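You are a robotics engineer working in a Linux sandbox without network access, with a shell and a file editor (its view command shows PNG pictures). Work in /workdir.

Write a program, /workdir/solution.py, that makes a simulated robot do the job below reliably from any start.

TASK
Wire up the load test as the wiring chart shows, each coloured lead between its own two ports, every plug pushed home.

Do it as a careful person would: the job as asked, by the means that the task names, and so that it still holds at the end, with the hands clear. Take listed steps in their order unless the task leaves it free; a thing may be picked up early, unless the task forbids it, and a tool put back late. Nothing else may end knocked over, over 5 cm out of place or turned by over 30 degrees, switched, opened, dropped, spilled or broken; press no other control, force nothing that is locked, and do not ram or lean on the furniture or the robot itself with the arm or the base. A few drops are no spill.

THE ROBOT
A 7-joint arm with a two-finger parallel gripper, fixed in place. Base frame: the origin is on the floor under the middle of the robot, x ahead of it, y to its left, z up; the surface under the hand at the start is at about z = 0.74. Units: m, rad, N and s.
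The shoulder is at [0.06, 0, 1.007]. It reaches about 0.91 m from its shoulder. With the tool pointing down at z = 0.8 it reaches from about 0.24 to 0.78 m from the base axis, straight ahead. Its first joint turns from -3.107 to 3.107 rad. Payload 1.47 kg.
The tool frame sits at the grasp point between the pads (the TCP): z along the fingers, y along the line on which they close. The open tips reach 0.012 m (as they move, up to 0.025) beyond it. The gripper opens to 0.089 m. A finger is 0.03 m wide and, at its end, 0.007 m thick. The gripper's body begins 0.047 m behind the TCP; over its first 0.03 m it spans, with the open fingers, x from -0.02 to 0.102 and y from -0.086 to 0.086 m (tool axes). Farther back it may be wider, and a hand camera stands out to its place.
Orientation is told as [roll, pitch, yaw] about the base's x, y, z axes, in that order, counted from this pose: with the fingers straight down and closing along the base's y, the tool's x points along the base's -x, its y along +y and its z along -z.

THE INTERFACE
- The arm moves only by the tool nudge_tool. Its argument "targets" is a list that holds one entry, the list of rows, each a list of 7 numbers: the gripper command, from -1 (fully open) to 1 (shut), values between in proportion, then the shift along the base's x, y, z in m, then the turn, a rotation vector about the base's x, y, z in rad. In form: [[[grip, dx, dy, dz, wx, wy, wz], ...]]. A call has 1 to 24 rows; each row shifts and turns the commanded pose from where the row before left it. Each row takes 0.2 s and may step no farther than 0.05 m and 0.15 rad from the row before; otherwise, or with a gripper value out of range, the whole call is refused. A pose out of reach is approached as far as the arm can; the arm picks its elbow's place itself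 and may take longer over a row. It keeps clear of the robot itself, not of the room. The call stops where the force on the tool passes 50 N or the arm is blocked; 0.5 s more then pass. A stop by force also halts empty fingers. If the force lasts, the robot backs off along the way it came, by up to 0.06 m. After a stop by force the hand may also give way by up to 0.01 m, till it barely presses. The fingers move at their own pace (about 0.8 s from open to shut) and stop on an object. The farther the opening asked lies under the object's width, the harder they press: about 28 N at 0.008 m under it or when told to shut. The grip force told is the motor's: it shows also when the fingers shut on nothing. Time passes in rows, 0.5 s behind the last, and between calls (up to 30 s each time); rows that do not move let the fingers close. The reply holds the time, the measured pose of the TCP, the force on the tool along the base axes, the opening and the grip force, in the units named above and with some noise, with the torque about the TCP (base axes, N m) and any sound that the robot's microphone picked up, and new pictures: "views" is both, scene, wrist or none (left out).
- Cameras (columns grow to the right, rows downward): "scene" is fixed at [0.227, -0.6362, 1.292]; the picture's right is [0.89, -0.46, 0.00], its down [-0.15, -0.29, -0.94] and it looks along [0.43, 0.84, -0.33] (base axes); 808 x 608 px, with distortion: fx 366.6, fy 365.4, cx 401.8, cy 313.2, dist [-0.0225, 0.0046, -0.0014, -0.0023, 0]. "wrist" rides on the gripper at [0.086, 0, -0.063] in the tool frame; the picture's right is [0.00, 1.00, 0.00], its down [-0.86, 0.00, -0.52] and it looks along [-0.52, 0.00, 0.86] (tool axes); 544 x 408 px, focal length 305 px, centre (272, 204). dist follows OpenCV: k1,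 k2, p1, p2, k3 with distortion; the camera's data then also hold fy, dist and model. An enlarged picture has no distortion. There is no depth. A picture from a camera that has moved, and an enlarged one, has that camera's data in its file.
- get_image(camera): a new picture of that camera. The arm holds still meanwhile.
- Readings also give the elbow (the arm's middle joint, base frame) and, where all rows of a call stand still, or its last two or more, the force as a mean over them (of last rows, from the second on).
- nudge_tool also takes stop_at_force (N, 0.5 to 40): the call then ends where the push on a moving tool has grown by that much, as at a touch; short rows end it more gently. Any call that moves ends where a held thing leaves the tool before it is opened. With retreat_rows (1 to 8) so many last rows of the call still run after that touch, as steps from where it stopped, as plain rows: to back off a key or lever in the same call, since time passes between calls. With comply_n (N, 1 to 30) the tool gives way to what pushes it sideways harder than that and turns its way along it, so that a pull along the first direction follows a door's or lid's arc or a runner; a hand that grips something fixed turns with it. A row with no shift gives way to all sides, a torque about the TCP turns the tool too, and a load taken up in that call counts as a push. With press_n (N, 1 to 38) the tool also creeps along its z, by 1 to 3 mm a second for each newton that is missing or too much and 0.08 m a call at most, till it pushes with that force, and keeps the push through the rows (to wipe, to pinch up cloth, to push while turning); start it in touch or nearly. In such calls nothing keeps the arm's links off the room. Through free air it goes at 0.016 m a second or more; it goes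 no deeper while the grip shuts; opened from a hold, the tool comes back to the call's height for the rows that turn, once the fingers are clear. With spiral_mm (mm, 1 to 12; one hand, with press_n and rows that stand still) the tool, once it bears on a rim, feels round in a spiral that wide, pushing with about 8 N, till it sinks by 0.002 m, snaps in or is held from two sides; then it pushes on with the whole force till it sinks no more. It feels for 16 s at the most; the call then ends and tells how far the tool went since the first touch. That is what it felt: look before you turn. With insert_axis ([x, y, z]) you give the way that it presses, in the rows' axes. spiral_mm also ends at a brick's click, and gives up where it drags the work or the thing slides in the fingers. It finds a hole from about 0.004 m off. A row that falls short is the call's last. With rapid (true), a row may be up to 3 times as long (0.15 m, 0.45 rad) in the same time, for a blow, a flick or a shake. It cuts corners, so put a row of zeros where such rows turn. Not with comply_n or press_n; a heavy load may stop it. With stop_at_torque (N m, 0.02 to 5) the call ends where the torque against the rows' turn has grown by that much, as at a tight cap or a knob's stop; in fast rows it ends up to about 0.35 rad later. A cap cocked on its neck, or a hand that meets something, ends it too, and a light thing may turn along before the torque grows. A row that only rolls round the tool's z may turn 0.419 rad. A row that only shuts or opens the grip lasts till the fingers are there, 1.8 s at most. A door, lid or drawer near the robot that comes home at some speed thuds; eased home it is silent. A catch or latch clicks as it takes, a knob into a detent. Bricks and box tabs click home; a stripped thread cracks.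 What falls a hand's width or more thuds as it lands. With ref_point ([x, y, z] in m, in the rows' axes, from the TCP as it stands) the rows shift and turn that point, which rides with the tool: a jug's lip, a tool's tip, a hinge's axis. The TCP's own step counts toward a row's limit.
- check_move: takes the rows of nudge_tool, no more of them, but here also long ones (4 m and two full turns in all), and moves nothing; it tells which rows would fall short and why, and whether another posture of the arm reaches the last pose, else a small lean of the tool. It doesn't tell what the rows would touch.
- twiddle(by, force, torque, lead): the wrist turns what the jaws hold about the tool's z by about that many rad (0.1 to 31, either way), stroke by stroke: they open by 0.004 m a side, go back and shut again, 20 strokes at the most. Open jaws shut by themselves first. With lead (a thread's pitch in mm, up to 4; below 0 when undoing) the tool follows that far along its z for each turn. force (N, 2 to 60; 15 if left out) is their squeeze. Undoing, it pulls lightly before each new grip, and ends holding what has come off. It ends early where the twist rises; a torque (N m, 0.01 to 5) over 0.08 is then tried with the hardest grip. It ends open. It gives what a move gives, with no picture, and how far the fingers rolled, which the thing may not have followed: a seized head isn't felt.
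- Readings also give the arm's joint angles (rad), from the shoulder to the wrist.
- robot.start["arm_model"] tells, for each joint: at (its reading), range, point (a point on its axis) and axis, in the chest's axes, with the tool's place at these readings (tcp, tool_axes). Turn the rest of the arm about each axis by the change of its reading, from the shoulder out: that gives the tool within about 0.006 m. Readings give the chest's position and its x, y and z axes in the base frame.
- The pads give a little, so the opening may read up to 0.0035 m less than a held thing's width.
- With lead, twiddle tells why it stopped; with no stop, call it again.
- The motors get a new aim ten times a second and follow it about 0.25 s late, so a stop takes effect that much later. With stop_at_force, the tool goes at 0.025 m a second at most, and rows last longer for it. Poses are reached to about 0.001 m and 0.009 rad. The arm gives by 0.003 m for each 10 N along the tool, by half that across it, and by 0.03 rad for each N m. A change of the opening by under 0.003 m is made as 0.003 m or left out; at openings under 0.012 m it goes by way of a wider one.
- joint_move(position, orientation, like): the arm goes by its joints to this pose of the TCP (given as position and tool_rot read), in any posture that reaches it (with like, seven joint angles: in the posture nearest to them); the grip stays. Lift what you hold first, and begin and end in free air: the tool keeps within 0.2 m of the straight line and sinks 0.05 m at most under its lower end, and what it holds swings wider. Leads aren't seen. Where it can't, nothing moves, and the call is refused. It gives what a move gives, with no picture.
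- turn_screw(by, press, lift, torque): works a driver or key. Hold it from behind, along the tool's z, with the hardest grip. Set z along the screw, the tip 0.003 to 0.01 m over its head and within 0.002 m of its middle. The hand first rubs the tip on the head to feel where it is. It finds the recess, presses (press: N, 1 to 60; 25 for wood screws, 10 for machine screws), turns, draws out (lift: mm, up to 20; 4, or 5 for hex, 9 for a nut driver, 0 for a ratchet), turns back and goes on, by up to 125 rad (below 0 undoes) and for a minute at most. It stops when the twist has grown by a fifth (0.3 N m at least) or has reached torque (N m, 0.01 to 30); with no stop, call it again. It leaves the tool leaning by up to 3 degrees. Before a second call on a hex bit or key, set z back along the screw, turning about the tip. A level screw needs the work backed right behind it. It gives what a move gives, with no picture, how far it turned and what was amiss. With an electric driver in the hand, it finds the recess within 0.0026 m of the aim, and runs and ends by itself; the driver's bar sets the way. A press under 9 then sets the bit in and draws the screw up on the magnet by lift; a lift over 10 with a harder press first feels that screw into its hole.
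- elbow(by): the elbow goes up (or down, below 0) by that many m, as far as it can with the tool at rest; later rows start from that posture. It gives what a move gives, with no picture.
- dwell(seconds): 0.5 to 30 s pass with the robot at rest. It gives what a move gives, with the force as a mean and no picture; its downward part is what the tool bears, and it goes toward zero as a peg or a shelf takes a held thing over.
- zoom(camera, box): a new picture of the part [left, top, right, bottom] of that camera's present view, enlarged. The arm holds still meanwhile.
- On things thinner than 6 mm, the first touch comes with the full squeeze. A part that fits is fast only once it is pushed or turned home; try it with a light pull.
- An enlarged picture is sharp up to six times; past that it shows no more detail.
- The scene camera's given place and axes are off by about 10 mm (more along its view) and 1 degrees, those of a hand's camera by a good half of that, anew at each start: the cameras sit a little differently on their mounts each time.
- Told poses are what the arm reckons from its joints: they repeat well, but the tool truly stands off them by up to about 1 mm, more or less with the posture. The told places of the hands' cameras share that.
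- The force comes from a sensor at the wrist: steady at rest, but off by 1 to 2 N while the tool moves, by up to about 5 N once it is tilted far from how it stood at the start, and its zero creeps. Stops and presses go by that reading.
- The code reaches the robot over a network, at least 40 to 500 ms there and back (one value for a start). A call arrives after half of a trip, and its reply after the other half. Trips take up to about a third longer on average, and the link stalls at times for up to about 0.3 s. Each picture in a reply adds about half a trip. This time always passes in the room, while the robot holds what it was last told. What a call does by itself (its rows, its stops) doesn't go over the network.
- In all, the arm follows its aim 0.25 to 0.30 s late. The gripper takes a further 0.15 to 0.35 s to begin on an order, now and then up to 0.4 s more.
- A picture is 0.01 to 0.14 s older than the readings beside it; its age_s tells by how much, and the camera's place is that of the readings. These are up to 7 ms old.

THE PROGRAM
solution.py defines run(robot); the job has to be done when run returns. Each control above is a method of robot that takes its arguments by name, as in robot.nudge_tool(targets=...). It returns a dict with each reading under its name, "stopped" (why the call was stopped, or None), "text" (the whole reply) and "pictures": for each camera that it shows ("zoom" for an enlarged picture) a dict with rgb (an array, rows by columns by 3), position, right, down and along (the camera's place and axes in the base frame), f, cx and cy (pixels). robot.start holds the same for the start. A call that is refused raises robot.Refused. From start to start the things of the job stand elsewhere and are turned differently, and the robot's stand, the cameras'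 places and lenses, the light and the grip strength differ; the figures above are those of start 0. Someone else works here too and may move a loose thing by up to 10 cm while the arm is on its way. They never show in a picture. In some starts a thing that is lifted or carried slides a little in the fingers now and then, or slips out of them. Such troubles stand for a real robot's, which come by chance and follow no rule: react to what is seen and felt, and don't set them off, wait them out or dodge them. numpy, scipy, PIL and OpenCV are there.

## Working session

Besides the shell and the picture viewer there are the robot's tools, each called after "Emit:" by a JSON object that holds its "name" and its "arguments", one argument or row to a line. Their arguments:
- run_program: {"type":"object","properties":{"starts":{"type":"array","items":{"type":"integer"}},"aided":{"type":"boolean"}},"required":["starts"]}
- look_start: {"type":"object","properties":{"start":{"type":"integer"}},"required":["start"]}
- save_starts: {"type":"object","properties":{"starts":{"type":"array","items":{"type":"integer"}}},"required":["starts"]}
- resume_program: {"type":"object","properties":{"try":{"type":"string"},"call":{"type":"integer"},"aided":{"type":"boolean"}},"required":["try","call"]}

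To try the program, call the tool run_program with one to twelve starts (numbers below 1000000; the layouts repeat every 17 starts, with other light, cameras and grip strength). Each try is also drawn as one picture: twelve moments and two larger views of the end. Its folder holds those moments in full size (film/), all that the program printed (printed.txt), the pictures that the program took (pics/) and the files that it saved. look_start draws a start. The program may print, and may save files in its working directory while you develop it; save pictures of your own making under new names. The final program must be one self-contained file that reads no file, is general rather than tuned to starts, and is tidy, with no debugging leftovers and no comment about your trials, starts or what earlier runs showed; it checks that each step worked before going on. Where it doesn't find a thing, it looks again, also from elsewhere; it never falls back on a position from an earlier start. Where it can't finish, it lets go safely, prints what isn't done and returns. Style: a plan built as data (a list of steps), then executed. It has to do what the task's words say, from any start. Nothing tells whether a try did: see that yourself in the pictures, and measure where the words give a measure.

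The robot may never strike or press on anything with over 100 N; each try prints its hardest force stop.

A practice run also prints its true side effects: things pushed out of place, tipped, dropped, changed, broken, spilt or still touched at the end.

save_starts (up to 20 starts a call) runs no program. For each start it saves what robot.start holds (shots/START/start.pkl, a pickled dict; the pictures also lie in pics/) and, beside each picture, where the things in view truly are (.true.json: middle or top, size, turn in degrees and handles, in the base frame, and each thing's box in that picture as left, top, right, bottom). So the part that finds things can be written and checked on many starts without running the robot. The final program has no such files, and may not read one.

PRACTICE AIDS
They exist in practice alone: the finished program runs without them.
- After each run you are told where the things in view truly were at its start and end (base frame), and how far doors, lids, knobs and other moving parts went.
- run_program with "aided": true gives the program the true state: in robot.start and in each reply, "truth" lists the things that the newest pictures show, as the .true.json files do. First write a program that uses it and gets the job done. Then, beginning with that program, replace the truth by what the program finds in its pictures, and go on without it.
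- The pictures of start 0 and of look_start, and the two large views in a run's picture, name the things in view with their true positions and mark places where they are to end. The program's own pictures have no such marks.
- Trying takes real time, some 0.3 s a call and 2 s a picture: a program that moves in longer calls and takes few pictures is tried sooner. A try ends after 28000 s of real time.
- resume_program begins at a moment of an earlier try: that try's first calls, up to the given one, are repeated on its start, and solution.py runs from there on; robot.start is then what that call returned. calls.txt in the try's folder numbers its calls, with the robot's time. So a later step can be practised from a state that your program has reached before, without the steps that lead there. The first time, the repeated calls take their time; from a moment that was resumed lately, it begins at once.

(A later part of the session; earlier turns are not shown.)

```bash
cd /workdir && ls && wc -l dev/p*.py && cat dev/p1_base.py dev/p2_hand.py
```

```text
__pycache__
dev
dev_009
dev_012
dev_016
dev_025
dev_028
dev_030
pics
runs
sheet.py
shots
solution.py
start0
v
  136 dev/p1_base.py
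  181 dev/p2_hand.py
   63 dev/p3_row.py
   76 dev/p4_cal.py
  223 dev/p5_see.py
  207 dev/p6_scene.py
  396 dev/p7_job.py
  141 dev/p8_plan.py
   10 dev/pics.py
 1433 total
"""Wires up the load test: reads the chart, then plugs each lead into its two ports."""
import itertools
from contextlib import suppress
from dataclasses import dataclass

import cv2
import numpy as np
from scipy import ndimage
from scipy.optimize import least_squares
from scipy.sparse.csgraph import dijkstra
from scipy.spatial.transform import Rotation

UP = np.array([0.0, 0.0, 1.0])
BENCH_Z = 0.74
SHOULDER = np.array([0.06, 0.0, 1.007])

# The instruments' ports from left to right: instrument, label, ring colour, metres along the row.
PORTS = [
    ("ammeter", "10 A", "red", 0.0), ("ammeter", "COM", "black", 0.050),
    ("supply", "+", "red", 0.145), ("supply", "-", "black", 0.190), ("supply", "EARTH", "green", 0.235),
    ("adapter", "IN +", "red", 0.321), ("adapter", "IN -", "black", 0.363), ("adapter", "EARTH", "green", 0.405),
    ("adapter", "OUT +", "red", 0.447), ("adapter", "OUT -", "black", 0.489),
    ("load", "+", "red", 0.615), ("load", "-", "black", 0.665),
]
PORT_ALONG = np.array([port[3] for port in PORTS])
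PORT_HEIGHT = 0.047


class Trouble(Exception):
    """A step did not work."""


def unit(vector):
    return vector / np.linalg.norm(vector)


def heading(angle):
    return np.array([np.cos(angle), np.sin(angle), 0.0])


def wrap(angle):
    return (angle + np.pi) % (2 * np.pi) - np.pi


def turn(vector):
    return Rotation.from_rotvec(vector).as_matrix()


def tool_axes(yaw, tilt=0.0, lean=0.0):
    """Fingers down and tilted towards `yaw`, the camera behind them; `lean` rolls the hand about that heading."""
    return turn(UP * yaw) @ turn([lean, 0, 0]) @ turn([0, -tilt, 0]) @ np.diag([-1.0, 1.0, -1.0])


def azimuth(point):
    return np.arctan2(point[1] - SHOULDER[1], point[0] - SHOULDER[0])


class View:
    """A picture of the hand camera, with the camera's place put right by `mount` (shift, then turn)."""

    def __init__(self, picture, mount):
        self.rgb = picture["rgb"].astype(np.float32)
        self.free = np.ones(self.rgb.shape[:2], np.float32)
        self.f = picture["f"]
        self.centre = np.array([picture["cx"], picture["cy"]]) - 0.5
        self.told_place = np.array(picture["position"], float)
        self.told_axes = np.stack([picture["right"], picture["down"], picture["along"]], axis=1)
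        self.remount(mount)

    def remount(self, mount):
        self.place = self.told_place + self.told_axes @ mount[:3]
        self.axes = self.told_axes @ turn(mount[3:])

    def project(self, points):
        local = (np.asarray(points) - self.place) @ self.axes
        return self.centre + self.f * local[..., :2] / np.maximum(local[..., 2:], 1e-4)

    def shows(self, points, margin=0):
        pixels = self.project(points)
        return np.all((pixels >= margin) & (pixels <= np.array(self.rgb.shape[1::-1]) - 1 - margin), axis=-1)

    def on_plane(self, pixels, point, normal=UP):
        flat = (np.asarray(pixels, float) - self.centre) / self.f
        rays = np.concatenate([flat, np.ones_like(flat[..., :1])], axis=-1) @ self.axes.T
        return self.place + rays * (((point - self.place) @ normal) / (rays @ normal))[..., None]

    def hide(self, outline):
        cv2.fillPoly(self.free, [self.project(outline).round().astype(np.int32)], 0.0)

    def sample(self, points, image=None):
        pixels = self.project(points).astype(np.float32)
        return cv2.remap(self.rgb if image is None else image, pixels[..., 0], pixels[..., 1], cv2.INTER_LINEAR)


def grid(origin, across, down, columns, rows):
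    return origin + columns[None, :, None] * across + rows[:, None, None] * down


def blur(image, sigma):
    return cv2.GaussianBlur(image, (0, 0), sigma)


def peak(score):
    """The place (column, row) of the highest score, to a fraction of a cell, and that score."""
    row, column = np.unravel_index(np.argmax(score), score.shape)
    place = np.array([column, row], float)
    if 0 < row < score.shape[0] - 1 and 0 < column < score.shape[1] - 1:
        for axis, (a, b, c) in enumerate((score[row, column - 1:column + 2], score[row - 1:row + 2, column])):
            place[axis] += 0.5 * (a - c) / min(a - 2 * b + c, -1e-9)
    return place, float(score[row, column])


@dataclass
class Row:
    """The instruments' common front: the first port's place and the heading into the panels."""
    origin: np.ndarray
    yaw: float

    @property
    def inward(self):
        return heading(self.yaw)

    @property
    def right(self):
        return heading(self.yaw - np.pi / 2)

    def point(self, along, out=0.0, up=0.0):
        return self.origin + np.multiply.outer(along, self.right) - out * self.inward + up * UP

    def along(self, points):
        return (points - self.origin) @ self.right

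    def out(self, points):
        return (self.origin - points) @ self.inward


CAMERA_PLACE = np.array([0.086, 0.0, -0.064])
CAMERA_AXES = np.array([[0.0, 1.0, 0.0], [-0.856, 0.0, -0.517], [-0.517, 0.0, 0.856]]).T
PICTURE_MIDDLE = np.array([272, 204])
FOCAL_LENGTH = 305
FULL_OPENING = 0.089
FINGER_OUTLINE = np.array([[0.015, -0.002, 0.027], [0.015, 0.009, 0.027], [0.015, 0.015, 0.012], [0.015, 0.035, -0.03],
                           [0.0, 0.03, -0.05], [0.0, -0.02, -0.05], [-0.015, -0.002, -0.01], [-0.015, -0.002, 0.027]])
WRIST_SWING = np.radians(15)
SNAG = 7.0


@dataclass
class Pose:
    """A pose of the tool."""
    place: np.ndarray
    axes: np.ndarray

    def shifted(self, shift):
        return Pose(self.place + shift, self.axes)

    def point(self, local):
        return self.place + local @ self.axes.T

    def at_height(self, z):
        return self.shifted(UP * (z - self.place[2]))

    def near(self, other, distance):
        return np.linalg.norm(self.place - other.place) < distance and (self.axes * other.axes).sum() > 2.995

    @property
    def twist(self):
        """How far the tool's heading is turned from the direction in which the arm points."""
        return wrap(np.arctan2(-self.axes[1, 0], -self.axes[0, 0]) - azimuth(self.place))

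    @property
    def slack(self):
        """How much farther the arm could stretch."""
        flange = self.place - 0.247 * self.axes[:, 2] - SHOULDER
        return 0.657 - np.hypot(np.hypot(*(flange @ self.axes[:, :2])) - 0.076, flange @ self.axes[:, 2])


def within_reach(pose):
    while pose.slack < 0.02:
        pose = pose.shifted(-0.01 * heading(azimuth(pose.place)))
    return pose


def looking_at(target, distance, axes):
    return Pose(target - axes @ (CAMERA_PLACE + distance * CAMERA_AXES[:, 2]), axes)


class Hand:
    """The robot's controls, in terms of poses and views."""

    def __init__(self, robot):
        self.robot = robot
        self.grip = -1.0
        self.mount = np.zeros(6)
        self.note(robot.start)
        self.idle_force = self.force

    def note(self, reply):
        self.reply = reply
        self.pose = Pose(np.array(reply["position"], float),
                         Rotation.from_euler("xyz", reply["tool_rot"]).as_matrix() @ tool_axes(0.0))
        self.force = np.array(reply.get("mean force", reply["contact_force"]), float)
        self.heard = str(reply.get("heard", ""))
        self.opening = reply["opening"]
        self.side = 1 if reply["joint angles"][6] > 0 else -1
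        self.flipped = abs(wrap(reply["joint angles"][0] - azimuth(self.pose.place))) > np.pi / 2
        return reply["stopped"]

    def rows(self, poses, step, swing=0.12):
        rows, last = [], self.pose
        for pose in poses:
            shift = pose.place - last.place
            spin = Rotation.from_matrix(pose.axes @ last.axes.T).as_rotvec()
            if count := int(np.ceil(max(np.linalg.norm(shift) / step, np.linalg.norm(spin) / swing) - 1e-6)):
                rows += [[self.grip] + (np.concatenate([shift, spin]) / count).tolist()] * count
            last = pose
        return rows

    def send(self, rows, **options):
        """Runs rows and returns why they were stopped, or None."""
        for first in range(0, len(rows), 24):
            if stopped := self.note(self.robot.nudge_tool(targets=[rows[first:first + 24]], **options)):
                return stopped
        return None

    def move(self, *poses, step=0.04, **options):
        return self.send(self.rows(poses, step), **options)

    def creep(self, *poses, step=0.005):
        """Moves slowly and stops where something holds the hand back."""
        return self.move(*poses, step=step, stop_at_force=SNAG)

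    def nudge(self, *shifts):
        """Shifts the commanded pose, which under load lies ahead of the measured one."""
        return self.send([[self.grip, *map(float, shift), 0.0, 0.0, 0.0] for shift in shifts])

    def rest(self, rows=1):
        self.nudge(*np.zeros((rows, 3)))

    def aim_jaws(self, opening):
        self.grip = float(np.clip(1 - 2 * opening / FULL_OPENING, -1, 1))

    def set_jaws(self, opening):
        self.aim_jaws(opening)
        self.rest()

    def rise(self, z):
        """Takes the empty hand up gently. A cord that has caught on a finger is given slack, so that it drops off."""
        for _ in range(6):
            pull = (self.force - self.idle_force) * [1, 1, 0]
            if np.linalg.norm(pull) > 1.5:
                self.creep(self.pose.shifted(0.025 * unit(pull)))
            elif self.pose.place[2] < z - 0.005:
                self.creep(self.pose.at_height(z))

    def reaches(self, poses):
        return "would fall short" not in self.robot.check_move(targets=[self.rows(poses, 4.0, 3.2)])

    def take_posture(self, side, near):
        """Goes high over the bench and there turns the last joint to this side, with the elbow up."""
        if self.reply["stopped"]:
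            self.rise(0.97)
        for floor, aside in ((0.97, 0.0), (1.02, 0.15), (1.05, -0.15), (1.08, 0.3), (1.11, -0.3)):
            bearing = float(azimuth(near) + aside)
            self.move(self.pose.at_height(max(self.pose.place[2], floor)))
            with suppress(self.robot.Refused):
                self.note(self.robot.joint_move(position=(SHOULDER + 0.36 * heading(bearing)).tolist(),
                                                orientation=[0.0, -0.15, bearing + side * 0.45],
                                                like=[bearing, -0.3, 0.0, 2.2, 0.0, 1.0, side * 2.7]))
                return

    def go(self, pose, floor):
        start, end = (stop.at_height(max(stop.place[2], floor)) for stop in (self.pose, pose))
        swing = pose.twist - start.twist
        turned = Pose(start.place, turn(UP * swing / 2) @ start.axes) if abs(swing) > 2.4 else start
        self.move(start, turned, end, pose)
        return self.pose.near(pose, 0.01)

    def travel(self, pose, then=(), floor=0.0):
        """Takes the empty hand to a pose, not below `floor`; tells if it is there and can go on to `then`."""
        excess = {side: max(-side * stop.twist for stop in (pose, *then)) for side in (-1, 1)}
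        best, other = sorted(excess, key=excess.get)
        if (self.side == best or excess[self.side] < WRIST_SWING) and not self.flipped:
            if self.reply["elbow"][2] < 1.08:
                self.note(self.robot.elbow(by=0.25))
            if self.go(pose, floor) and (not then or not self.flipped and self.reaches(then)):
                return True
        for side in [best, other] if then and excess[other] < 2 * WRIST_SWING else [best]:
            self.take_posture(side, pose.place)
            if self.go(pose, floor) and (not then or self.reaches(then)):
                return True
        return False

    def settle(self):
        self.note(self.robot.dwell(seconds=0.5))

    def view(self, picture):
        view = View(picture, self.mount)
        finger = FINGER_OUTLINE + [0.0, self.opening / 2, -0.012 * (self.opening / FULL_OPENING) ** 3]
        for side in (-1, 1):
            view.hide(self.pose.point(finger * [1, side, 1]))
        return view

    def look(self):
        self.settle()
        self.idle_force = self.force
        return self.view(self.robot.get_image(camera="wrist")["pictures"]["wrist"])

    def zoom(self, point, times):
        self.settle()
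        ahead = (point - self.pose.point(CAMERA_PLACE)) @ self.pose.axes @ CAMERA_AXES - self.mount[:3]
        half = PICTURE_MIDDLE / times
        middle = np.clip(PICTURE_MIDDLE + FOCAL_LENGTH * ahead[:2] / ahead[2], half, 2 * PICTURE_MIDDLE - half)
        box = np.concatenate([middle - half, middle + half]).round().astype(int).tolist()
        return self.view(self.robot.zoom(camera="wrist", box=box)["pictures"]["zoom"])
```

```bash
cd /workdir && cat dev/p7_job.py
```

```text
HOVER = 0.055
CARRY = 0.035
CORD_OPENING = 0.014
FULL_PUSH = 40.0
INSTRUMENT_TOP = 0.89
HAND_CORNERS = np.array([[x, side * y, z] for side in (-1, 1) for x, y, z in (
    (-0.022, 0.088, -0.045), (0.104, 0.088, -0.045), (-0.03, 0.088, -0.10), (0.12, 0.04, -0.064),
    (-0.016, 0.04, -0.02), (0.016, 0.04, -0.02), (-0.015, 0.02, 0.025), (0.015, 0.02, 0.025))])


def on_bench(spot, axes, opening, level):
    """The pose in which the fingertips just touch the bench on both sides of a spot."""
    lowest = 0.015 * abs(axes[2, 0]) + (opening / 2 + 0.005) * abs(axes[2, 1])
    rise = level - BODY_RADIUS + lowest - spot[2]
    ahead = unit(axes[:, 0] * [1, 1, 0])
    aside = axes[:, 2] - (axes[:, 2] @ ahead) * ahead
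    return Pose(spot + rise * aside / aside[2] - axes @ FINGERTIP, axes)


@dataclass
class Spot:
    """A place at which a lead could be gripped, and the pull that would follow."""
    place: np.ndarray
    yaw: float
    opening: float
    from_plug: float
    pull: np.ndarray = None


class Bench:
    """The work at the bench. `seated` holds each filled port's colour, `snapped` the ports where a snap was heard."""

    def __init__(self, hand, row):
        self.hand, self.row = hand, row
        self.level = row.origin[2] - LYING_BELOW_PORTS
        self.seated = {}
        self.snapped = set()
        self.handled = []
        self.doubts = 0
        self.scene = None

    def port(self, index, out=0.0, up=0.0):
        return self.row.point(PORT_ALONG[index], out, up)

    def possible(self, pose):
        """Whether the arm reaches a pose with the hand clear of the instruments."""
        corners = pose.point(HAND_CORNERS)
        return pose.slack > 0.012 and np.all((self.row.out(corners) > 0.004) | (corners[:, 2] > INSTRUMENT_TOP))

    def from_near_end(self, stops):
        """Stops that are listed from left to right, in the order that begins near the hand."""
        return stops[::1 if self.row.along(self.hand.pose.place) < PORT_ALONG[-1] / 2 else -1]

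    def look_down_from(self, eye):
        hand = self.hand
        twist = wrap(self.row.yaw - azimuth(eye))
        side = hand.side if abs(twist) < 0.35 else np.sign(twist)
        axes = tool_axes(azimuth(eye) + side * max(side * twist, 0.17), np.radians(-6))
        hand.aim_jaws(FULL_OPENING)
        hand.travel(within_reach(Pose(eye - axes @ CAMERA_PLACE, axes)), floor=0.93)

    def survey(self, variant):
        """Maps the bench from six places; each variant uses other places."""
        row = self.row
        stations = np.array([(-0.04, 0.20), (0.10, 0.27), (0.26, 0.19), (0.42, 0.27), (0.58, 0.19), (0.72, 0.26)])
        stations += [(0.0, 0.0), (0.07, -0.07), (-0.07, -0.07), (0.08, 0.05), (-0.08, 0.05)][variant % 5]
        patches = []
        for along, out in self.from_near_end(stations):
            self.look_down_from(row.point(along, out, 0.28))
            view = self.hand.look()
            patches.append(bench_patch(view, row, row.point(row.along(view.place), 0.15), 0.27, 0.001))
        self.scene = Scene(patches, row, self.seated)

    def lean_for(self, hold, port):
        """The least lean of the hand with which the arm can push a plug in, or None."""
        for lean in np.radians([0, 8, -8, 16, -16, 24, -24]):
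            if hold.pose(self.port(port, -0.035), self.row.yaw, lean).slack > 0.015:
                return lean
        return None

    def swing(self, plug, port):
        """By how much the last joint's range falls short between a plug and its port; the elbow must make that up."""
        twists = wrap(plug.yaw - azimuth(plug.middle)), wrap(self.row.yaw - azimuth(self.port(port, 0.03)))
        return max(min(max(twists), -min(twists)) + 0.1, 0.0)

    def showing(self, hold, port, lean):
        """The pose that holds a plug in front of its port with the pin dipped towards the bench."""
        return within_reach(hold.pose(self.port(port, 0.10, CARRY), self.row.yaw, lean, hold.tilt + np.radians(12)))

    def route(self, plug, port):
        """The poses from the most upright grasp of a plug to its port; empty if the arm cannot take it there."""
        for tilt, lean in sorted(itertools.product([8, 12, 16, 20, 24], [0, 5, -5, 10, -10]),
                                 key=lambda angles: angles[0] + 2 * abs(angles[1])):
            axes = tool_axes(plug.yaw, max(np.radians(tilt) + np.arcsin(plug.axis[2]), 0.0), np.radians(lean))
            spot = plug.front - GRIP_BEHIND_FRONT * plug.axis
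            grasp = on_bench(spot, axes, PICK_OPENING, max(self.level, spot[2] - 0.004))
            hold = hold_of(plug, grasp)
            spin = grasp.twist - hold.pose(self.port(port), self.row.yaw).twist
            one_side = self.swing(plug, port) < 2 * WRIST_SWING and abs(spin) < 2.4
            if one_side and self.possible(grasp) and (lean := self.lean_for(hold, port)) is not None:
                pushed = hold.pose(self.port(port, -0.03), self.row.yaw, lean)
                return [grasp, grasp.shifted(UP * HOVER), self.showing(hold, port, lean), pushed]
        return []

    def measure(self, plug, port):
        """Views the plug from two places, the second of them over its grasp."""
        hand = self.hand
        route = self.route(plug, port)
        hover = route[0].shifted(UP * HOVER)
        asides = [within_reach(hover.shifted(UP * 0.02 + heading(plug.yaw + np.pi / 2) * way)) for way in (0.06, -0.06)]
        aside = max(asides, key=lambda pose: min(self.row.out(pose.place), 0.08) + min(pose.slack, 0.05))
        hand.aim_jaws(PICK_OPENING)
        if not hand.travel(aside, then=[hover, *route], floor=0.85):
            raise Trouble("the arm cannot take the plug from where it lies")
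        patches = [bench_patch(hand.look(), self.row, plug.middle, 0.07, 0.0005)]
        hand.move(hover)
        patches.append(bench_patch(hand.look(), self.row, plug.middle, 0.07, 0.0005))
        flat = fit_plug(plug, patches[1:], self.level)
        free = fit_plug(flat, patches, self.level)
        found = free if free.middle[2] > self.level + 0.0028 and free.misfit < 0.15 else flat
        if found.misfit > MISFIT_LIMIT or np.linalg.norm(found.middle - plug.middle) > 0.015:
            raise Trouble("the plug is not where it was seen")
        return found

    def lower(self, pose, force=4.0):
        """Lowers the fingers to a pose on the bench, and returns how far above it they came to rest."""
        hand = self.hand
        if not hand.move(pose.shifted(UP * 0.025), pose.shifted(UP * 0.006), step=0.005, stop_at_force=force + 3):
            hand.move(pose.shifted(-UP * 0.003), step=0.0015, stop_at_force=force)
        touch = hand.pose.place[2] - pose.place[2]
        hand.move(hand.pose.shifted(UP * 0.0005))
        return touch

    def straddle(self, plug, grasp):
        """Lowers the fingers beside a plug and returns how far above the grasp they touched.

        Where things lie next to the plug, the fingers land ahead of it and sweep them aside as they slide back.
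        """
        hand, clutter = self.hand, self.scene.around(plug)
        spot, way = plug.front - GRIP_BEHIND_FRONT * plug.axis, heading(plug.yaw)
        landings = [ahead for ahead in (0.0, 0.012, 0.024, 0.036) if self.possible(grasp.shifted(ahead * way))]
        landings.sort(key=lambda ahead: clutter.under_fingers(spot + ahead * way, plug.yaw, PICK_OPENING) + 400 * ahead)
        for ahead, allowed in [(ahead, 0.003) for ahead in landings] + [(0.0, 0.005)]:
            if (touch := self.lower(grasp.shifted(ahead * way))) < allowed:
                if ahead:
                    end, clear = grasp.at_height(hand.pose.place[2]), UP * 0.0007
                    hand.creep(hand.pose.shifted(clear), end.shifted(clear), end, step=0.002)
                return touch
            hand.move(hand.pose.shifted(UP * 0.02))
        raise Trouble("something is under the fingers")

    def pick(self, plug, port):
        hand = self.hand
        plug = self.measure(plug, port)
        route = self.route(plug, port)
        if not route:
            raise Trouble("the arm cannot take the plug from where it lies")
        touch = self.straddle(plug, route[0])
        hand.set_jaws(0.0)
        hand.rest()
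        self.check_grip()
        return hold_of(plug, hand.pose.shifted(-UP * (min(touch, 0.001) + 0.0008)))

    def holds_plug(self):
        return 0.0105 < self.hand.opening < 0.0142

    def check_grip(self):
        if not self.holds_plug():
            raise Trouble("the plug is not in the jaws")

    def carry(self, *poses, within=0.006):
        stopped = self.hand.creep(*poses)
        self.check_grip()
        if stopped or not self.hand.pose.near(poses[-1], within):
            raise Trouble("the lead did not follow")

    def let_go(self):
        """Opens the jaws a little, rises away from the panels and then opens fully, so that no cord stays in them."""
        hand = self.hand
        hand.set_jaws(PICK_OPENING)
        away = max(0.06 - self.row.out(hand.pose.place), 0.0) * -self.row.inward
        hand.creep(hand.pose.shifted(UP * 0.03 + away / 3))
        hand.creep(hand.pose.shifted(away).at_height(max(hand.pose.place[2], 0.86)))
        for opening in (0.05, FULL_OPENING):
            hand.rise(0.86)
            hand.set_jaws(opening)
        hand.rise(0.95)

    def inspect(self, hold, port, lean):
        """Sees how the plug sits in the jaws. A pin that is not found has moved, unless none is found any more."""
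        hand = self.hand
        self.carry(self.showing(hold, port, lean))
        view = hand.zoom(hand.pose.point(hold.tip * [0.8, 0, 1]), 3)
        edges = held_edges(view, hand.pose, hold)
        self.doubts = self.doubts + 1 if len(edges) < 2 else 0
        if self.doubts in (1, 2):
            raise Trouble("the plug has moved in the jaws")
        return refined(hold, (view.place - hand.pose.place) @ hand.pose.axes, edges) if edges else hold

    def sight_port(self, hold, port, lean):
        """Brings the pin before the port and returns the port's place as the camera sees it from there."""
        hand, row = self.hand, self.row
        self.carry(*(hold.pose(self.port(port, out, up), row.yaw, lean) for out, up in ((0.04, 0.02), (0.016, 0.0))))
        view = hand.zoom(self.port(port), 3)
        pixel, match = find_ring(view, row, self.port(port), 0.011, 0.0045)
        return view.on_plane(pixel, row.origin, row.inward) if match > 0.45 else self.port(port)

    def push(self, hold, port, entering):
        """Pushes the plug in step by step, giving way sideways, and unloads it; returns how deep it went.

        A socket keeps the plug on its axis, so a hand that strays from that axis has missed it.
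        """
        hand, row = self.hand, self.row
        self.snapped.discard(port)
        hand.rest(2)
        zero, start, aim, snapped = hand.force, hand.pose.place, hand.pose.place, False
        for _ in range(30):
            force = hand.force - zero
            push, depth = -force @ row.inward, -row.out(hand.pose.point(hold.tip))
            strayed = np.linalg.norm(np.cross(hand.pose.place - start, row.inward)) > 0.0035 + 0.0001 * push
            if snapped or strayed or depth > 0.03 or push > (FULL_PUSH if depth > 0.007 else entering):
                break
            shift = row.inward * (0.0035 if depth > 0.007 else 0.0025) + (force + push * row.inward) * 0.0002
            stopped = hand.nudge(shift, 0 * shift, 0 * shift)
            aim, snapped = hand.pose.place if stopped else aim + shift, "snap" in hand.heard
            if stopped:
                break
        hand.nudge(*[(hand.pose.place - aim) * 0.45] * 2)
        if snapped or "snap" in hand.heard:
            self.snapped.add(port)
        elif strayed:
            raise Trouble("the plug has moved in the jaws")
        return depth

    def at_port(self, port, gap, tilt):
        """The hold and the pose for gripping a plug that stands out of its port by `gap`."""
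        axis = Hold(np.zeros(3), tilt).axis
        hold = Hold(FINGERTIP + axis * (PIN_LENGTH + GRIP_BEHIND_FRONT) + 0.011 * np.cross(axis, [0, 1, 0]), tilt)
        lean = self.lean_for(hold, port) or 0.0
        return hold, hold.pose(self.port(port, gap - PIN_LENGTH), self.row.yaw, lean)

    def push_again(self, port, hold, pose):
        """Grips a plug that is part way in afresh, so that it lies as the socket holds it, and pushes."""
        hand = self.hand
        hand.set_jaws(0.018)
        hand.creep(pose, step=0.003)
        if not hand.pose.near(pose, 0.004):
            raise Trouble("something is in the fingers' way")
        hand.set_jaws(0.0)
        if hand.opening < 0.005:
            del self.seated[port]
        self.check_grip()
        self.push(hold, port, FULL_PUSH)

    def insert(self, colour, hold, port):
        """Takes the held plug into its port."""
        hand, row = self.hand, self.row
        lean = self.lean_for(hold, port) or 0.0
        self.carry(hand.pose.at_height(hold.pose(self.port(port, 0.0, CARRY), row.yaw).place[2]))
        for attempt, rise in enumerate((0.0, 0.0, 0.002, -0.002)):
            hold = self.inspect(hold, port, lean)
            if not 0.0 < hold.tilt < 0.6 or (lean := self.lean_for(hold, port)) is None:
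                raise Trouble("the plug has turned in the jaws")
            target = self.sight_port(hold, port, lean)
            for out in np.array([0.0055, 0.0025]) + np.linalg.norm(target - self.port(port)):
                self.carry(hold.pose(target + UP * rise - out * row.inward, row.yaw, lean), within=0.003)
            depth = self.push(hold, port, 14 + 3 * attempt)
            if port in self.snapped or depth > 0.007 or not self.holds_plug():
                self.seated[port] = colour
                if port not in self.snapped and self.holds_plug():
                    self.push_again(port, *self.at_port(port, 0.007, max(hold.tilt, np.radians(8))))
                return
            ray = unit(hold.tip - CAMERA_PLACE)
            hold = Hold(hold.tip + ray * (0.0015 - depth) / (hand.pose.axes @ ray @ row.inward), hold.tilt)
            self.carry(hand.pose.shifted(-0.02 * row.inward))
        raise Trouble("the pin did not find the socket")

    def plug_in(self, plug, port):
        try:
            hold = self.pick(plug, port)
            try:
                self.insert(plug.colour, hold, port)
            except Trouble:
                if self.holds_plug():
                    self.put_down(plug, hold)
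                raise
        finally:
            self.let_go()

    def gap_at(self, port):
        """How far a port's plug stands out from home; None if it is not seen there from any of three places."""
        for aside in (0.0, 0.03, -0.03):
            self.look_down_from(self.port(port, 0.085, 0.25) + aside * self.row.right)
            gap = standing_out(self.hand.zoom(self.port(port, 0.04), 2.5), self.row, port, self.seated[port])
            if gap is not None:
                return gap
        return None

    def press_home(self, port, gap):
        """Pushes home a plug that stands out of its port."""
        hold, pose = self.at_port(port, gap, np.radians(8))
        self.hand.aim_jaws(0.018)
        above = pose.shifted(UP * 0.04 - 0.015 * self.row.inward)
        if not self.hand.travel(above, then=[pose.shifted(0.025 * self.row.inward)], floor=0.93):
            raise Trouble("the arm does not reach the plug")
        try:
            self.push_again(port, hold, pose)
        finally:
            self.let_go()

    def free_place(self, plug, clutter, port, least, most):
        """Where, between these distances from its place, the plug could best lie to be taken next."""
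        options = []
        twist = wrap(plug.yaw - self.row.yaw)
        aims = 0.0, np.clip(twist, -0.6, 0.6), 0.3 * np.sign(wrap(self.row.yaw - azimuth(self.port(port))))
        yaws = {plug.yaw + np.clip(aim - twist, -1.7, 1.7) for aim in aims}
        for radius, bearing, yaw in itertools.product(np.linspace(least, most, 7), np.arange(16) * np.pi / 8, yaws):
            middle = plug.middle * [1, 1, 0] + radius * heading(bearing) + UP * self.level
            lying = Plug(plug.colour, middle + heading(yaw) * BODY_LENGTH / 2, heading(yaw))
            out, off = self.row.out(middle), abs(self.row.along(middle) - PORT_ALONG[port])
            crossed = sum(clutter.under_fingers(spot, yaw, 0.0) > 8 for spot in np.linspace(plug.middle, middle, 6)[2:])
            cost = (clutter.over_plug(lying, 0.002) + 0.3 * clutter.over_plug(lying, 0.01) + 3 * crossed + 100 * radius
                    + 30 * off + 5 * abs(wrap(yaw - self.row.yaw)) + 40 * self.swing(lying, port)
                    + 1000 * max(0.075 - out, out - 0.19, 0.0))
            options.append((cost, lying))
        options.sort(key=lambda option: option[0])
        return next((lying for _, lying in options if self.route(lying, port)), options[0][1])

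    def put_down(self, plug, hold):
        """Lays the held plug on a free place nearby."""
        hand = self.hand
        axis = unit(hand.pose.axes @ hold.axis * [1, 1, 0])
        held = Plug(plug.colour, hand.pose.point(hold.tip) - axis * PIN_LENGTH, axis)
        port = int(np.abs(PORT_ALONG - self.row.along(held.middle)).argmin())
        route = self.route(self.free_place(held, self.scene.around(plug), port, 0.0, 0.08), port)
        pose = route[0] if route else on_bench(held.middle, hand.pose.axes, 0.0, self.level)
        hand.creep(pose.at_height(hand.pose.place[2]))
        self.lower(hand.pose.at_height(pose.place[2]))

    def handle(self, spots, clutter):
        """The freest grasp at one of the spots, and that spot; places that were handled before count less."""
        angles = (3, 0), (12, 0), (25, 0), (3, 15), (3, -15), (20, 20), (20, -20)
        options = []
        for spot in spots:
            close, wide = (clutter.under_fingers(spot.place, spot.yaw, spot.opening + more) for more in (0.0, 0.008))
            for tilt, lean in angles if spot.opening > CORD_OPENING else angles[:3]:
                axes = tool_axes(spot.yaw, np.radians(tilt), np.radians(lean))
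                pose = on_bench(spot.place, axes, spot.opening, self.level)
                if close < 80 and self.possible(pose):
                    repeats = sum(np.linalg.norm(pose.place - other) < 0.012 for other in self.handled)
                    cost = close + 0.2 * wide + 100 * spot.from_plug + 0.3 * (tilt + abs(lean)) + 20 * repeats
                    options.append((cost, pose, spot))
        if not options:
            raise Trouble("the lead lies where the hand cannot take it")
        return min(options, key=lambda option: option[0])[1:]

    def draw(self, grasp, opening, goal):
        """Grips a lead and draws it along just over the bench."""
        hand, goal = self.hand, within_reach(goal)
        self.handled.append(grasp.place)
        hand.aim_jaws(opening)
        if not any(hand.travel(grasp.shifted(UP * HOVER), stops, floor=0.85) for stops in ([grasp, goal], [grasp])):
            raise Trouble("the arm does not reach the lead")
        try:
            if self.lower(grasp, 6.0) > 0.006:
                raise Trouble("something is under the fingers")
            hand.set_jaws(0.0)
            if hand.opening < 0.0015:
                raise Trouble("the lead is not in the jaws")
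            hand.creep(hand.pose.shifted(UP * 0.012), goal.shifted(UP * 0.012))
            self.lower(hand.pose.at_height(goal.place[2] + 0.002))
        finally:
            self.let_go()

    def shift(self, plug, port):
        """Draws a plug that cannot be taken where it lies to a free place."""
        places = [(plug.front - back * plug.axis, plug.yaw, PICK_OPENING) for back in (0.02, 0.01, 0.03, 0.0, 0.04)]
        places += [(place, yaw, CORD_OPENING) for place, yaw in self.scene.cord_behind(plug)[1:]]
        clutter = self.scene.around(plug)
        grasp, spot = self.handle([Spot(*place, np.linalg.norm(place[0] - plug.middle)) for place in places], clutter)
        lying = self.free_place(plug, clutter, port, 0.03, 0.10)
        spin = turn(UP * wrap(lying.yaw - plug.yaw))
        self.draw(grasp, spot.opening, Pose(lying.middle + spin @ (grasp.place - plug.middle), spin @ grasp.axes))

    def tug(self, colour, anchor, plug):
        """Pulls a cord back along itself towards its end at the anchor, to bring its other plug out of a tangle."""
        row, spots = self.row, []
        for place, yaw, beyond in self.scene.cord_from(colour, anchor, plug):
            goals = [place - pull * unit(heading(yaw) + 0.5 * row.inward) for pull in (0.11, 0.08, 0.05)]
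            goals = [goal + row.inward * (row.out(goal) - np.clip(row.out(goal), 0.10, 0.27)) for goal in goals]
            goals = [goal for goal in goals if np.linalg.norm(goal - anchor) < CORD_LENGTH - beyond]
            if goals and beyond > 0.05:
                facing = row.yaw + wrap(2 * (yaw - row.yaw)) / 2
                spots.append(Spot(place, facing, CORD_OPENING, beyond, goals[0] - place))
        grasp, spot = self.handle(spots, self.scene.along_cord(colour))
        self.draw(grasp, spot.opening, grasp.shifted(spot.pull))
```

```bash
cd /workdir && cat dev/p8_plan.py dev/build.sh dev/mky.py dev/mkx.py
```

```text
HOME_WITHIN = 0.0028
MOST_PRESSES = 4
MOST_ROUNDS = 80


@dataclass
class Step:
    """A plug of this colour is to be pushed home in this port; the lead's other end belongs in `twin`."""
    port: int
    colour: str
    twin: int
    done: bool = False
    shifts: int = 0
    setbacks: int = 0
    tries_here: int = 0
    presses: int = 0

    def __str__(self):
        return f"the {self.colour} lead in the {PORTS[self.port][0]}'s {PORTS[self.port][1]} port"


def make_plan(chart):
    pairs = itertools.permutations(range(len(chart)), 2)
    return [Step(port, chart[port], twin) for port, twin in pairs if chart[port] == chart[twin]]


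def cord_path(start, start_way, end, end_way):
    """Points of a smooth curve as long as a cord that leaves its two ends in these directions."""
    t = np.linspace(0, 1, 60)[:, None]
    curves = [(1 - t) ** 3 * start + 3 * (1 - t) ** 2 * t * (start + pull * start_way)
              + 3 * (1 - t) * t ** 2 * (end + pull * end_way) + t ** 3 * end for pull in np.arange(0.02, 0.36, 0.01)]
    return min(curves, key=lambda curve: abs(np.linalg.norm(np.diff(curve, axis=0), axis=1).sum() - CORD_LENGTH))


def effort(bench, plug, port, twin):
    """How awkward it is to put this plug into this port now, and for the plugs that its cord will then cover."""
    row = bench.row
    others = [other for other in bench.scene.plugs if other is not plug]
    mate = next((other for other in others if other.colour == plug.colour), None)
    plugged, far = (Plug(plug.colour, bench.port(end), row.inward) for end in (port, twin))
    far = mate or far
    path = cord_path(plugged.rear, -plugged.axis, far.rear, -far.axis)[:30 if mate else None]
    path = np.concatenate([np.linspace(bench.port(port), path[0], 6), path])
    cost = 2 * abs(row.along(plug.middle) - PORT_ALONG[port]) + bench.swing(plug, port)
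    for other in others:
        gap = np.linalg.norm(path[:, None, :2] - np.linspace(other.tip, other.rear, 7)[:, :2], axis=-1).min()
        cost += np.clip((0.04 - gap) / 0.025, 0, 1)
    crossing = mate and (row.along(mate.middle) - row.along(plug.middle)) * (twin - port) < 0
    return cost + 0.7 * bool(crossing)


def easiest(bench, steps):
    """The step to do next, its plug and whether that can be taken where it lies; None if no plug is seen."""
    options = []
    for step, plug in itertools.product(steps, bench.scene.plugs):
        if plug.colour == step.colour:
            free = bench.scene.around(plug).over_plug(plug) <= min(5 + 25 * step.shifts, 100)
            direct = free and step.tries_here < 2 and bool(bench.route(plug, step.port))
            cost = effort(bench, plug, step.port, step.twin) + 0.3 * step.setbacks
            options.append((cost + (0.9 + 0.1 * step.shifts) * (not direct), step, plug, direct))
    return min(options, key=lambda option: option[0])[1:] if options else None


def confirm(bench, step):
    """Looks whether the step's plug is home and presses it again if not; tells if it was left untouched."""
    presses = step.presses
    while step.port in bench.seated:
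        gap = bench.gap_at(step.port)
        step.done = gap is not None and gap < HOME_WITHIN and (step.port in bench.snapped or step.presses >= 2)
        if step.done or step.presses >= MOST_PRESSES:
            break
        step.presses += 1
        with suppress(Trouble):
            bench.press_home(step.port, 0.007 if gap is None else gap)
    return step.presses == presses


def draw_clear(bench, step, plug):
    """Shifts the plug; tugs at its cord instead where the plug is not seen, cannot be shifted or stays entangled."""
    if plug and step.shifts % 3:
        with suppress(Trouble):
            return bench.shift(plug, step.port)
    mates = [other.tip for other in bench.scene.plugs if other.colour == step.colour and other is not plug]
    return bench.tug(step.colour, mates[0] if mates else bench.port(step.twin), plug)


def advance(bench, step, plug, direct):
    """Plugs in and checks the result, or first draws the plug clear."""
    try:
        if direct:
            step.tries_here, step.presses = step.tries_here + 1, 0
            bench.plug_in(plug, step.port)
        else:
            step.tries_here, step.shifts = 0, step.shifts + 1
            draw_clear(bench, step, plug)
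    except (Trouble, bench.hand.robot.Refused):
        step.setbacks += 1
    confirm(bench, step)


def review(bench, plan):
    """Looks at all plugs once more, since later work may have pulled at them; tells if none had to be touched."""
    return all([confirm(bench, step) for step in bench.from_near_end(plan)])


def execute(bench, plan):
    """Does the steps in the order that the lie of the leads favours, looking at the bench anew before each."""
    blind = 0
    for _ in range(MOST_ROUNDS):
        steps = [step for step in plan if step.port not in bench.seated]
        if not steps:
            if review(bench, plan):
                return
            continue
        bench.survey(blind)
        choice = easiest(bench, steps)
        blind = 0 if choice else blind + 1
        if choice:
            advance(bench, *choice)
        elif blind > 12:
            break
        elif blind > 1:
            advance(bench, min(steps, key=lambda step: step.shifts), None, False)
    review(bench, plan)


def run(robot):
    hand, plan = Hand(robot), []
    try:
        hand.take_posture(hand.side, hand.pose.place)
        bench = Bench(hand, calibrate(hand, find_row(hand)))
        plan = make_plan(read_chart(hand, bench.row))
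        execute(bench, plan)
        hand.take_posture(hand.side, hand.pose.place)
    except (Trouble, robot.Refused) as trouble:
        print(f"Stopped: {trouble}")
    if not plan:
        print("Not done: no lead is plugged in.")
    for step in plan:
        if not step.done:
            print(f"Not done, or not confirmed: {step}.")
cd /workdir/dev
python - "$1" <<'PY'
import glob, re, sys
text = "\n\n\n".join(open(f).read().strip("\n") for f in sorted(glob.glob("p[0-9]_*.py"))) + "\n"
text = re.sub(r"\n{4,}", "\n\n\n", text)
if sys.argv[1] != "final":
    text += "\n\n" + open("harness.py").read() + open("hooks.py").read()
open("../solution.py", "w").write(text)
PY
python -m py_compile ../solution.py && wc -l ../solution.py
# usage: mky.py run 'open ports' ['statement'] -> dev solution.py that continues an unlogged try
exec(open('dev/lib2.py').read())
import glob, json
num = lambda f: int(os.path.basename(f).split("_")[0])
def pic(f):
    j = json.load(open(f)); j['rgb'] = cv2.imread(f[:-4] + 'png')[..., ::-1].copy(); return j
r = 'runs/' + sys.argv[1]
zs = sorted(glob.glob(r + '/pics/*_zoom.json'), key=num)
ws = [f for f in sorted(glob.glob(r + '/pics/*_wrist.json'), key=num) if 0 < num(f) < num(zs[0])]
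spots = []
for k, f in enumerate(ws):
    spots += coloured_rings(View(pic(f), np.zeros(6))); row, count = match_row(spots)
    if count == 7: break
row, mount, good = solve_row([View(pic(f), np.zeros(6)) for f in ws[k + 1:k + 7]], row, np.zeros(6))
chart = ('red', 'yellow', 'red', 'black', 'green', 'yellow', 'black', 'green', 'orange', 'blue', 'orange', 'blue')
seated = {p: c for p, c in enumerate(chart) if p not in eval(sys.argv[2])}
open('dev/x2.py', 'w').write(f'''
def run(robot):
    print(robot.start["text"])
    hand = Hand(robot)
    hand.mount = np.array({mount.tolist()})
    bench = Bench(hand, Row(np.array({row.origin.tolist()}), {row.yaw}))
    plan = make_plan({chart})
    bench.seated = {seated}
    bench.snapped = set(bench.seated)
    {sys.argv[3] if len(sys.argv) > 3 else 'execute(bench, plan)'}
    print(plan)
''')
os.system('cd /workdir/dev; (for f in p[0-9]_*.py x2.py harness.py hooks.py; do cat $f; echo; echo; done) > ../solution.py; cat x2.py')
# usage: mkx.py run call [extra seated ports]  -> solution.py that continues from that moment
import sys,pickle,os
run,call=sys.argv[1],int(sys.argv[2])
E=pickle.load(open(f'/workdir/runs/{run}/events.pkl','rb')); e=E[0][2]
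seated=[x for x in E if x[0]=='scene' and x[1]<=call+1][-1][2]['seated']
open('/workdir/dev/x2.py','w').write(f'''
def run(robot):
    hand = Hand(robot)
    hand.mount = np.array({e['mount'].tolist()})
    bench = Bench(hand, Row(np.array({e['origin'].tolist()}), {e['yaw']}))
    plan = make_plan(('red', 'yellow', 'red', 'black', 'green', 'yellow', 'black', 'green', 'orange', 'blue', 'orange', 'blue'))
    bench.seated = {seated}
    bench.snapped = set(bench.seated)
    {sys.argv[3] if len(sys.argv)>3 else 'execute(bench, plan)'}
    print(plan)
''')
os.system('cd /workdir/dev; (for f in p[0-9]_*.py x2.py harness.py hooks.py; do cat $f; echo; echo; done) > ../solution.py; cat x2.py')
```

```bash
cd /workdir && bash dev/build.sh final && cat dev/harness.py dev/hooks.py; ls runs | tail -40; ls runs/031_start100; sed -n 740,800p runs/031_start100/calls.txt | cut -c1-220
```

```text
1429 ../solution.py


import pickle as _pickle, builtins as _b, traceback as _tb, time as _time
LOG = []
_out = open('out.txt', 'w')
def print(*a, **k):
    _b.print(*a, file=_out, **k); _out.flush()
class Recorder:
    def __init__(s, robot):
        s._r = robot; s.start = robot.start; s.Refused = robot.Refused; s.n = 0
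        LOG.append(('start', {}, robot.start))
    def __getattr__(s, name):
        def call(**k):
            r = getattr(s._r, name)(**k); s.n += 1
            LOG.append((name, k, r))
            if 'position' in r and name != 'get_image':
                o = {a: b for a, b in k.items() if a != 'targets'}
                d = np.round(np.sum(k['targets'][0], 0)[1:4] * 1000, 1) if 'targets' in k else ''
                print(f'   [{len(LOG)-1}] t={r["clock"]} {name[:5]} {d} {o or ""} -> {r["position"]} {r["tool_rot"]} F{r["contact_force"]} o{r["opening"]} g{r["finger_force"]} q7={r["joint angles"][6]} ez={r["elbow"][2]} {r["stopped"] or ""}', *[l for l in r['text'].split('\n') if l.split(':')[0] not in ('clock','position','tool_rot','contact_force','torque','opening','finger_force','joint angles','elbow','chest position','chest axes') and not l.startswith('joints allow') and l != r['stopped']])
            else:
                print(f'   [{len(LOG)-1}] {name}', k.get('box', ''), r['text'][:200] if name == 'check_move' else '')
            return r
        return call
_run = run
def run(robot):
    t = _time.time()
    try:
        _run(Recorder(robot))
    except Exception:
        print(_tb.format_exc()); _b.print('CRASH', _tb.format_exc()[-300:])
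    finally:
        print('real', _time.time() - t)
        _pickle.dump(LOG, open('log.pkl', 'wb'))


EVENTS = []
_S = {}
_mm = lambda v: np.round(np.asarray(v) * 1000, 1).tolist()
_deg = lambda x: round(float(np.degrees(x)), 1)
def _rc(p):
    b = _S['bench']; return _mm([b.row.along(p), b.row.out(p), p[2] - b.level])
def _event(tag, **info):
    EVENTS.append((tag, len(LOG), info)); _pickle.dump(EVENTS, open('events.pkl', 'wb'))
def _wrap(owner, name, before=None, after=None, trouble=False):
    f = getattr(owner, name) if owner else globals()[name]
    def g(*a, **k):
        if before: before(*a)
        try:
            r = f(*a, **k)
        except Trouble as e:
            if trouble: print('TROUBLE (x)', e)
            raise
        if after: after(r, *a)
        return r
    setattr(owner, name, g) if owner else globals().__setitem__(name, g)
def _init(r, b, hand, row):
    _S['bench'] = b
    print('>> row', row.origin.tolist(), row.yaw, 'mount', _mm(hand.mount)); _event('row', origin=row.origin, yaw=row.yaw, mount=hand.mount)
_wrap(Bench, '__init__', after=_init)
def _scene(r, b, v):
    sc = b.scene
    print('>> scene', len(sc.plugs), '+', len(b.seated), [(p.colour[:3], *np.round(_rc(p.middle)[:2]).astype(int).tolist(), round(float(p.misfit), 2), round(sc.around(p).over_plug(p))) for p in sc.plugs])
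    _event('scene', seated=dict(b.seated), plugs=[(p.colour, p.front, p.axis) for p in sc.plugs])
_wrap(Bench, 'survey', after=_scene)
_wrap(None, 'easiest', after=lambda r, *a: r or print('NOTHING SEEN'))
_wrap(None, 'advance', before=lambda b, s, p, d: print('STEP', (s.colour, s.port), 'plug_in' if d else 'shift', 0))
for _n in ('plug_in', 'shift'): _wrap(Bench, _n, trouble=True)
_wrap(Bench, 'press_home', before=lambda b, p, g: print('STEP', (b.seated[p], p), 'press', g), trouble=True)
_wrap(Bench, 'measure', after=lambda f, b, p, port: print('>> measure', _rc(f.middle), 'yaw %.0f misfit %.2f moved %.1f' % (_deg(wrap(f.yaw - b.row.yaw)), f.misfit, np.linalg.norm(f.middle - p.middle) * 1e3)))
_wrap(Bench, 'lower', after=lambda t, *a: (_S.update(touch=t), print('>> touch', _mm(t))))
_wrap(Bench, 'pick', after=lambda h, b, *a: print('>> grasped dz', _mm(_S['touch']), 'tip', _mm(h.tip), 'tilt', _deg(h.tilt), 'open', b.hand.opening))
_wrap(None, 'held_edges', after=lambda r, *a: _S.update(edges=len(r)))
_wrap(Bench, 'inspect', after=lambda s, b, h, *a: (print('>> inspect', _S['edges'], _mm(s.tip - h.tip), _deg(s.tilt - h.tilt)), _event('inspect', tip=h.tip, tilt=h.tilt, place=b.hand.pose.place, axes=b.hand.pose.axes)))
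_wrap(None, 'find_ring', after=lambda r, *a: _S.update(match=r[1]))
def _port(seen, b, h, port, lean):
    _S['port'] = seen; e = seen - b.port(port); print('>> port r %.1f u %.1f match %.2f' % (e @ b.row.right * 1e3, e[2] * 1e3, _S['match'])); _event('port')
_wrap(Bench, 'sight_port', after=_port)
_wrap(Bench, 'at_port', before=lambda b, port, *a: _S.update(port=b.port(port)))
def _nudged(r, hand, *shifts):
    if 'hold' not in _S: return
    if len(shifts) == 2 and _S['zero'] is None: _S['zero'] = hand.force
    elif len(shifts) == 2: return
    row = _S['bench'].row; e = hand.pose.point(_S['hold'].tip) - _S['port']; f = hand.force - _S['zero']
    print('>> push d %.1f r %.1f u %.1f  F %.1f r %.1f u %.1f' % (e @ row.inward * 1e3, e @ row.right * 1e3, e[2] * 1e3, -f @ row.inward, f @ row.right, f[2]), hand.heard)
_wrap(Hand, 'nudge', after=_nudged)
_wrap(Bench, 'push', before=lambda b, h, p, e: _S.update(hold=h, zero=None), after=lambda r, b, h, p, e: (_S.pop('hold'), print('>> pushed', p in b.snapped, _mm(r))))
_wrap(Bench, 'handle', after=lambda r, b, p, c: _S.update(handle=(_mm(r[1].from_plug), r[1].opening, round(c.under_fingers(r[1].place, r[1].yaw, r[1].opening)))))
_wrap(Bench, 'free_place', after=lambda l, b, p, *a: print('>> shift', _rc(p.middle)[:2], _deg(wrap(p.yaw - b.row.yaw)), '->', _rc(l.middle)[:2], _deg(wrap(l.yaw - b.row.yaw)), _S.pop('handle', 'putdown')))
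_wrap(Bench, 'gap_at', after=lambda r, b, p: (_S.setdefault('gaps', {}).update({p: r}), print('>> gap', p, None if r is None else _mm(r))))
_wrap(None, 'review', after=lambda r, b, plan: print('SEATED', len(b.seated), 'gaps', [g if g is None else _mm(g) for _, g in sorted(_S.get('gaps', {}).items())]))
_wrap(Bench, 'straddle', before=lambda b, p, g: _S.update(grasp=g), after=lambda *a: _S.pop('grasp'))
_wrap(Bench, 'lower', before=lambda b, p, *a: 'grasp' in _S and 1e-4 < (d := np.linalg.norm(p.place - _S['grasp'].place)) < .04 and print('>> landed', _mm(d)))
_wrap(Bench, 'tug', trouble=True, before=lambda b, *a: print('>> shift TUG'))
_wrap(Bench, 'handle', after=lambda r, b, *a: r[1].pull is not None and print('>> shift', _rc(r[1].place)[:2], '->', _rc(r[1].place + r[1].pull)[:2], _mm(r[1].from_plug)))
028_start72
028_start73
028_start74
028_start76
028_start77
028_start78
028_start79
028_start81
028_start82
029_start83
029_start84
029_start85
029_start86
029_start87
029_start88
029_start89
029_start90
029_start91
029_start92
029_start93
029_start97
030_start23
030_start27
030_start32
030_start67
030_start97
031_start100
031_start101
031_start102
031_start103
031_start104
031_start109
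031_start114
031_start94
031_start95
031_start96
031_start98
031_start99
032_start100
033_start100
calls.txt
film
film.png
pics
printed.txt
solution.py
740 1256.6 s get_image
741 1268.8 s joint_move
742 1271.7 s nudge_tool
743 1271.9 s check_move
744 1273.2 s nudge_tool
745 1273.3 s check_move
746 1276.0 s nudge_tool
747 1278.1 s nudge_tool
748 1279.0 s nudge_tool
749 1280.3 s nudge_tool
750 1284.0 s nudge_tool
751 1285.1 s nudge_tool
752 1288.5 s nudge_tool
753 1289.4 s nudge_tool
754 1291.2 s nudge_tool
755 1292.8 s nudge_tool
756 1293.8 s nudge_tool
757 1295.0 s nudge_tool
758 1296.0 s nudge_tool
759 1297.0 s nudge_tool
760 1297.9 s nudge_tool
761 1298.8 s nudge_tool
762 1299.7 s nudge_tool
763 1301.2 s nudge_tool
764 1302.1 s nudge_tool
765 1303.0 s nudge_tool
766 1303.9 s nudge_tool
767 1304.8 s nudge_tool
768 1305.7 s nudge_tool
769 1306.6 s nudge_tool
770 1308.3 s nudge_tool
771 1309.2 s nudge_tool
772 1310.1 s nudge_tool
773 1311.0 s nudge_tool
774 1311.9 s nudge_tool
775 1312.8 s nudge_tool
776 1313.7 s nudge_tool
777 1314.6 s nudge_tool
778 1315.5 s nudge_tool
779 1316.4 s nudge_tool
780 1317.3 s nudge_tool
781 1318.2 s nudge_tool
782 1319.1 s nudge_tool
783 1320.1 s nudge_tool
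784 1327.2 s joint_move
785 1329.3 s nudge_tool
786 1330.4 s dwell
787 1330.6 s get_image
788 1333.1 s nudge_tool
789 1334.2 s dwell
790 1334.3 s get_image
791 1336.2 s nudge_tool
792 1337.4 s dwell
793 1337.5 s get_image
794 1339.6 s nudge_tool
795 1340.7 s dwell
796 1340.9 s get_image
797 1348.1 s joint_move
798 1349.9 s nudge_tool
799 1351.2 s dwell
800 1351.5 s get_image
```

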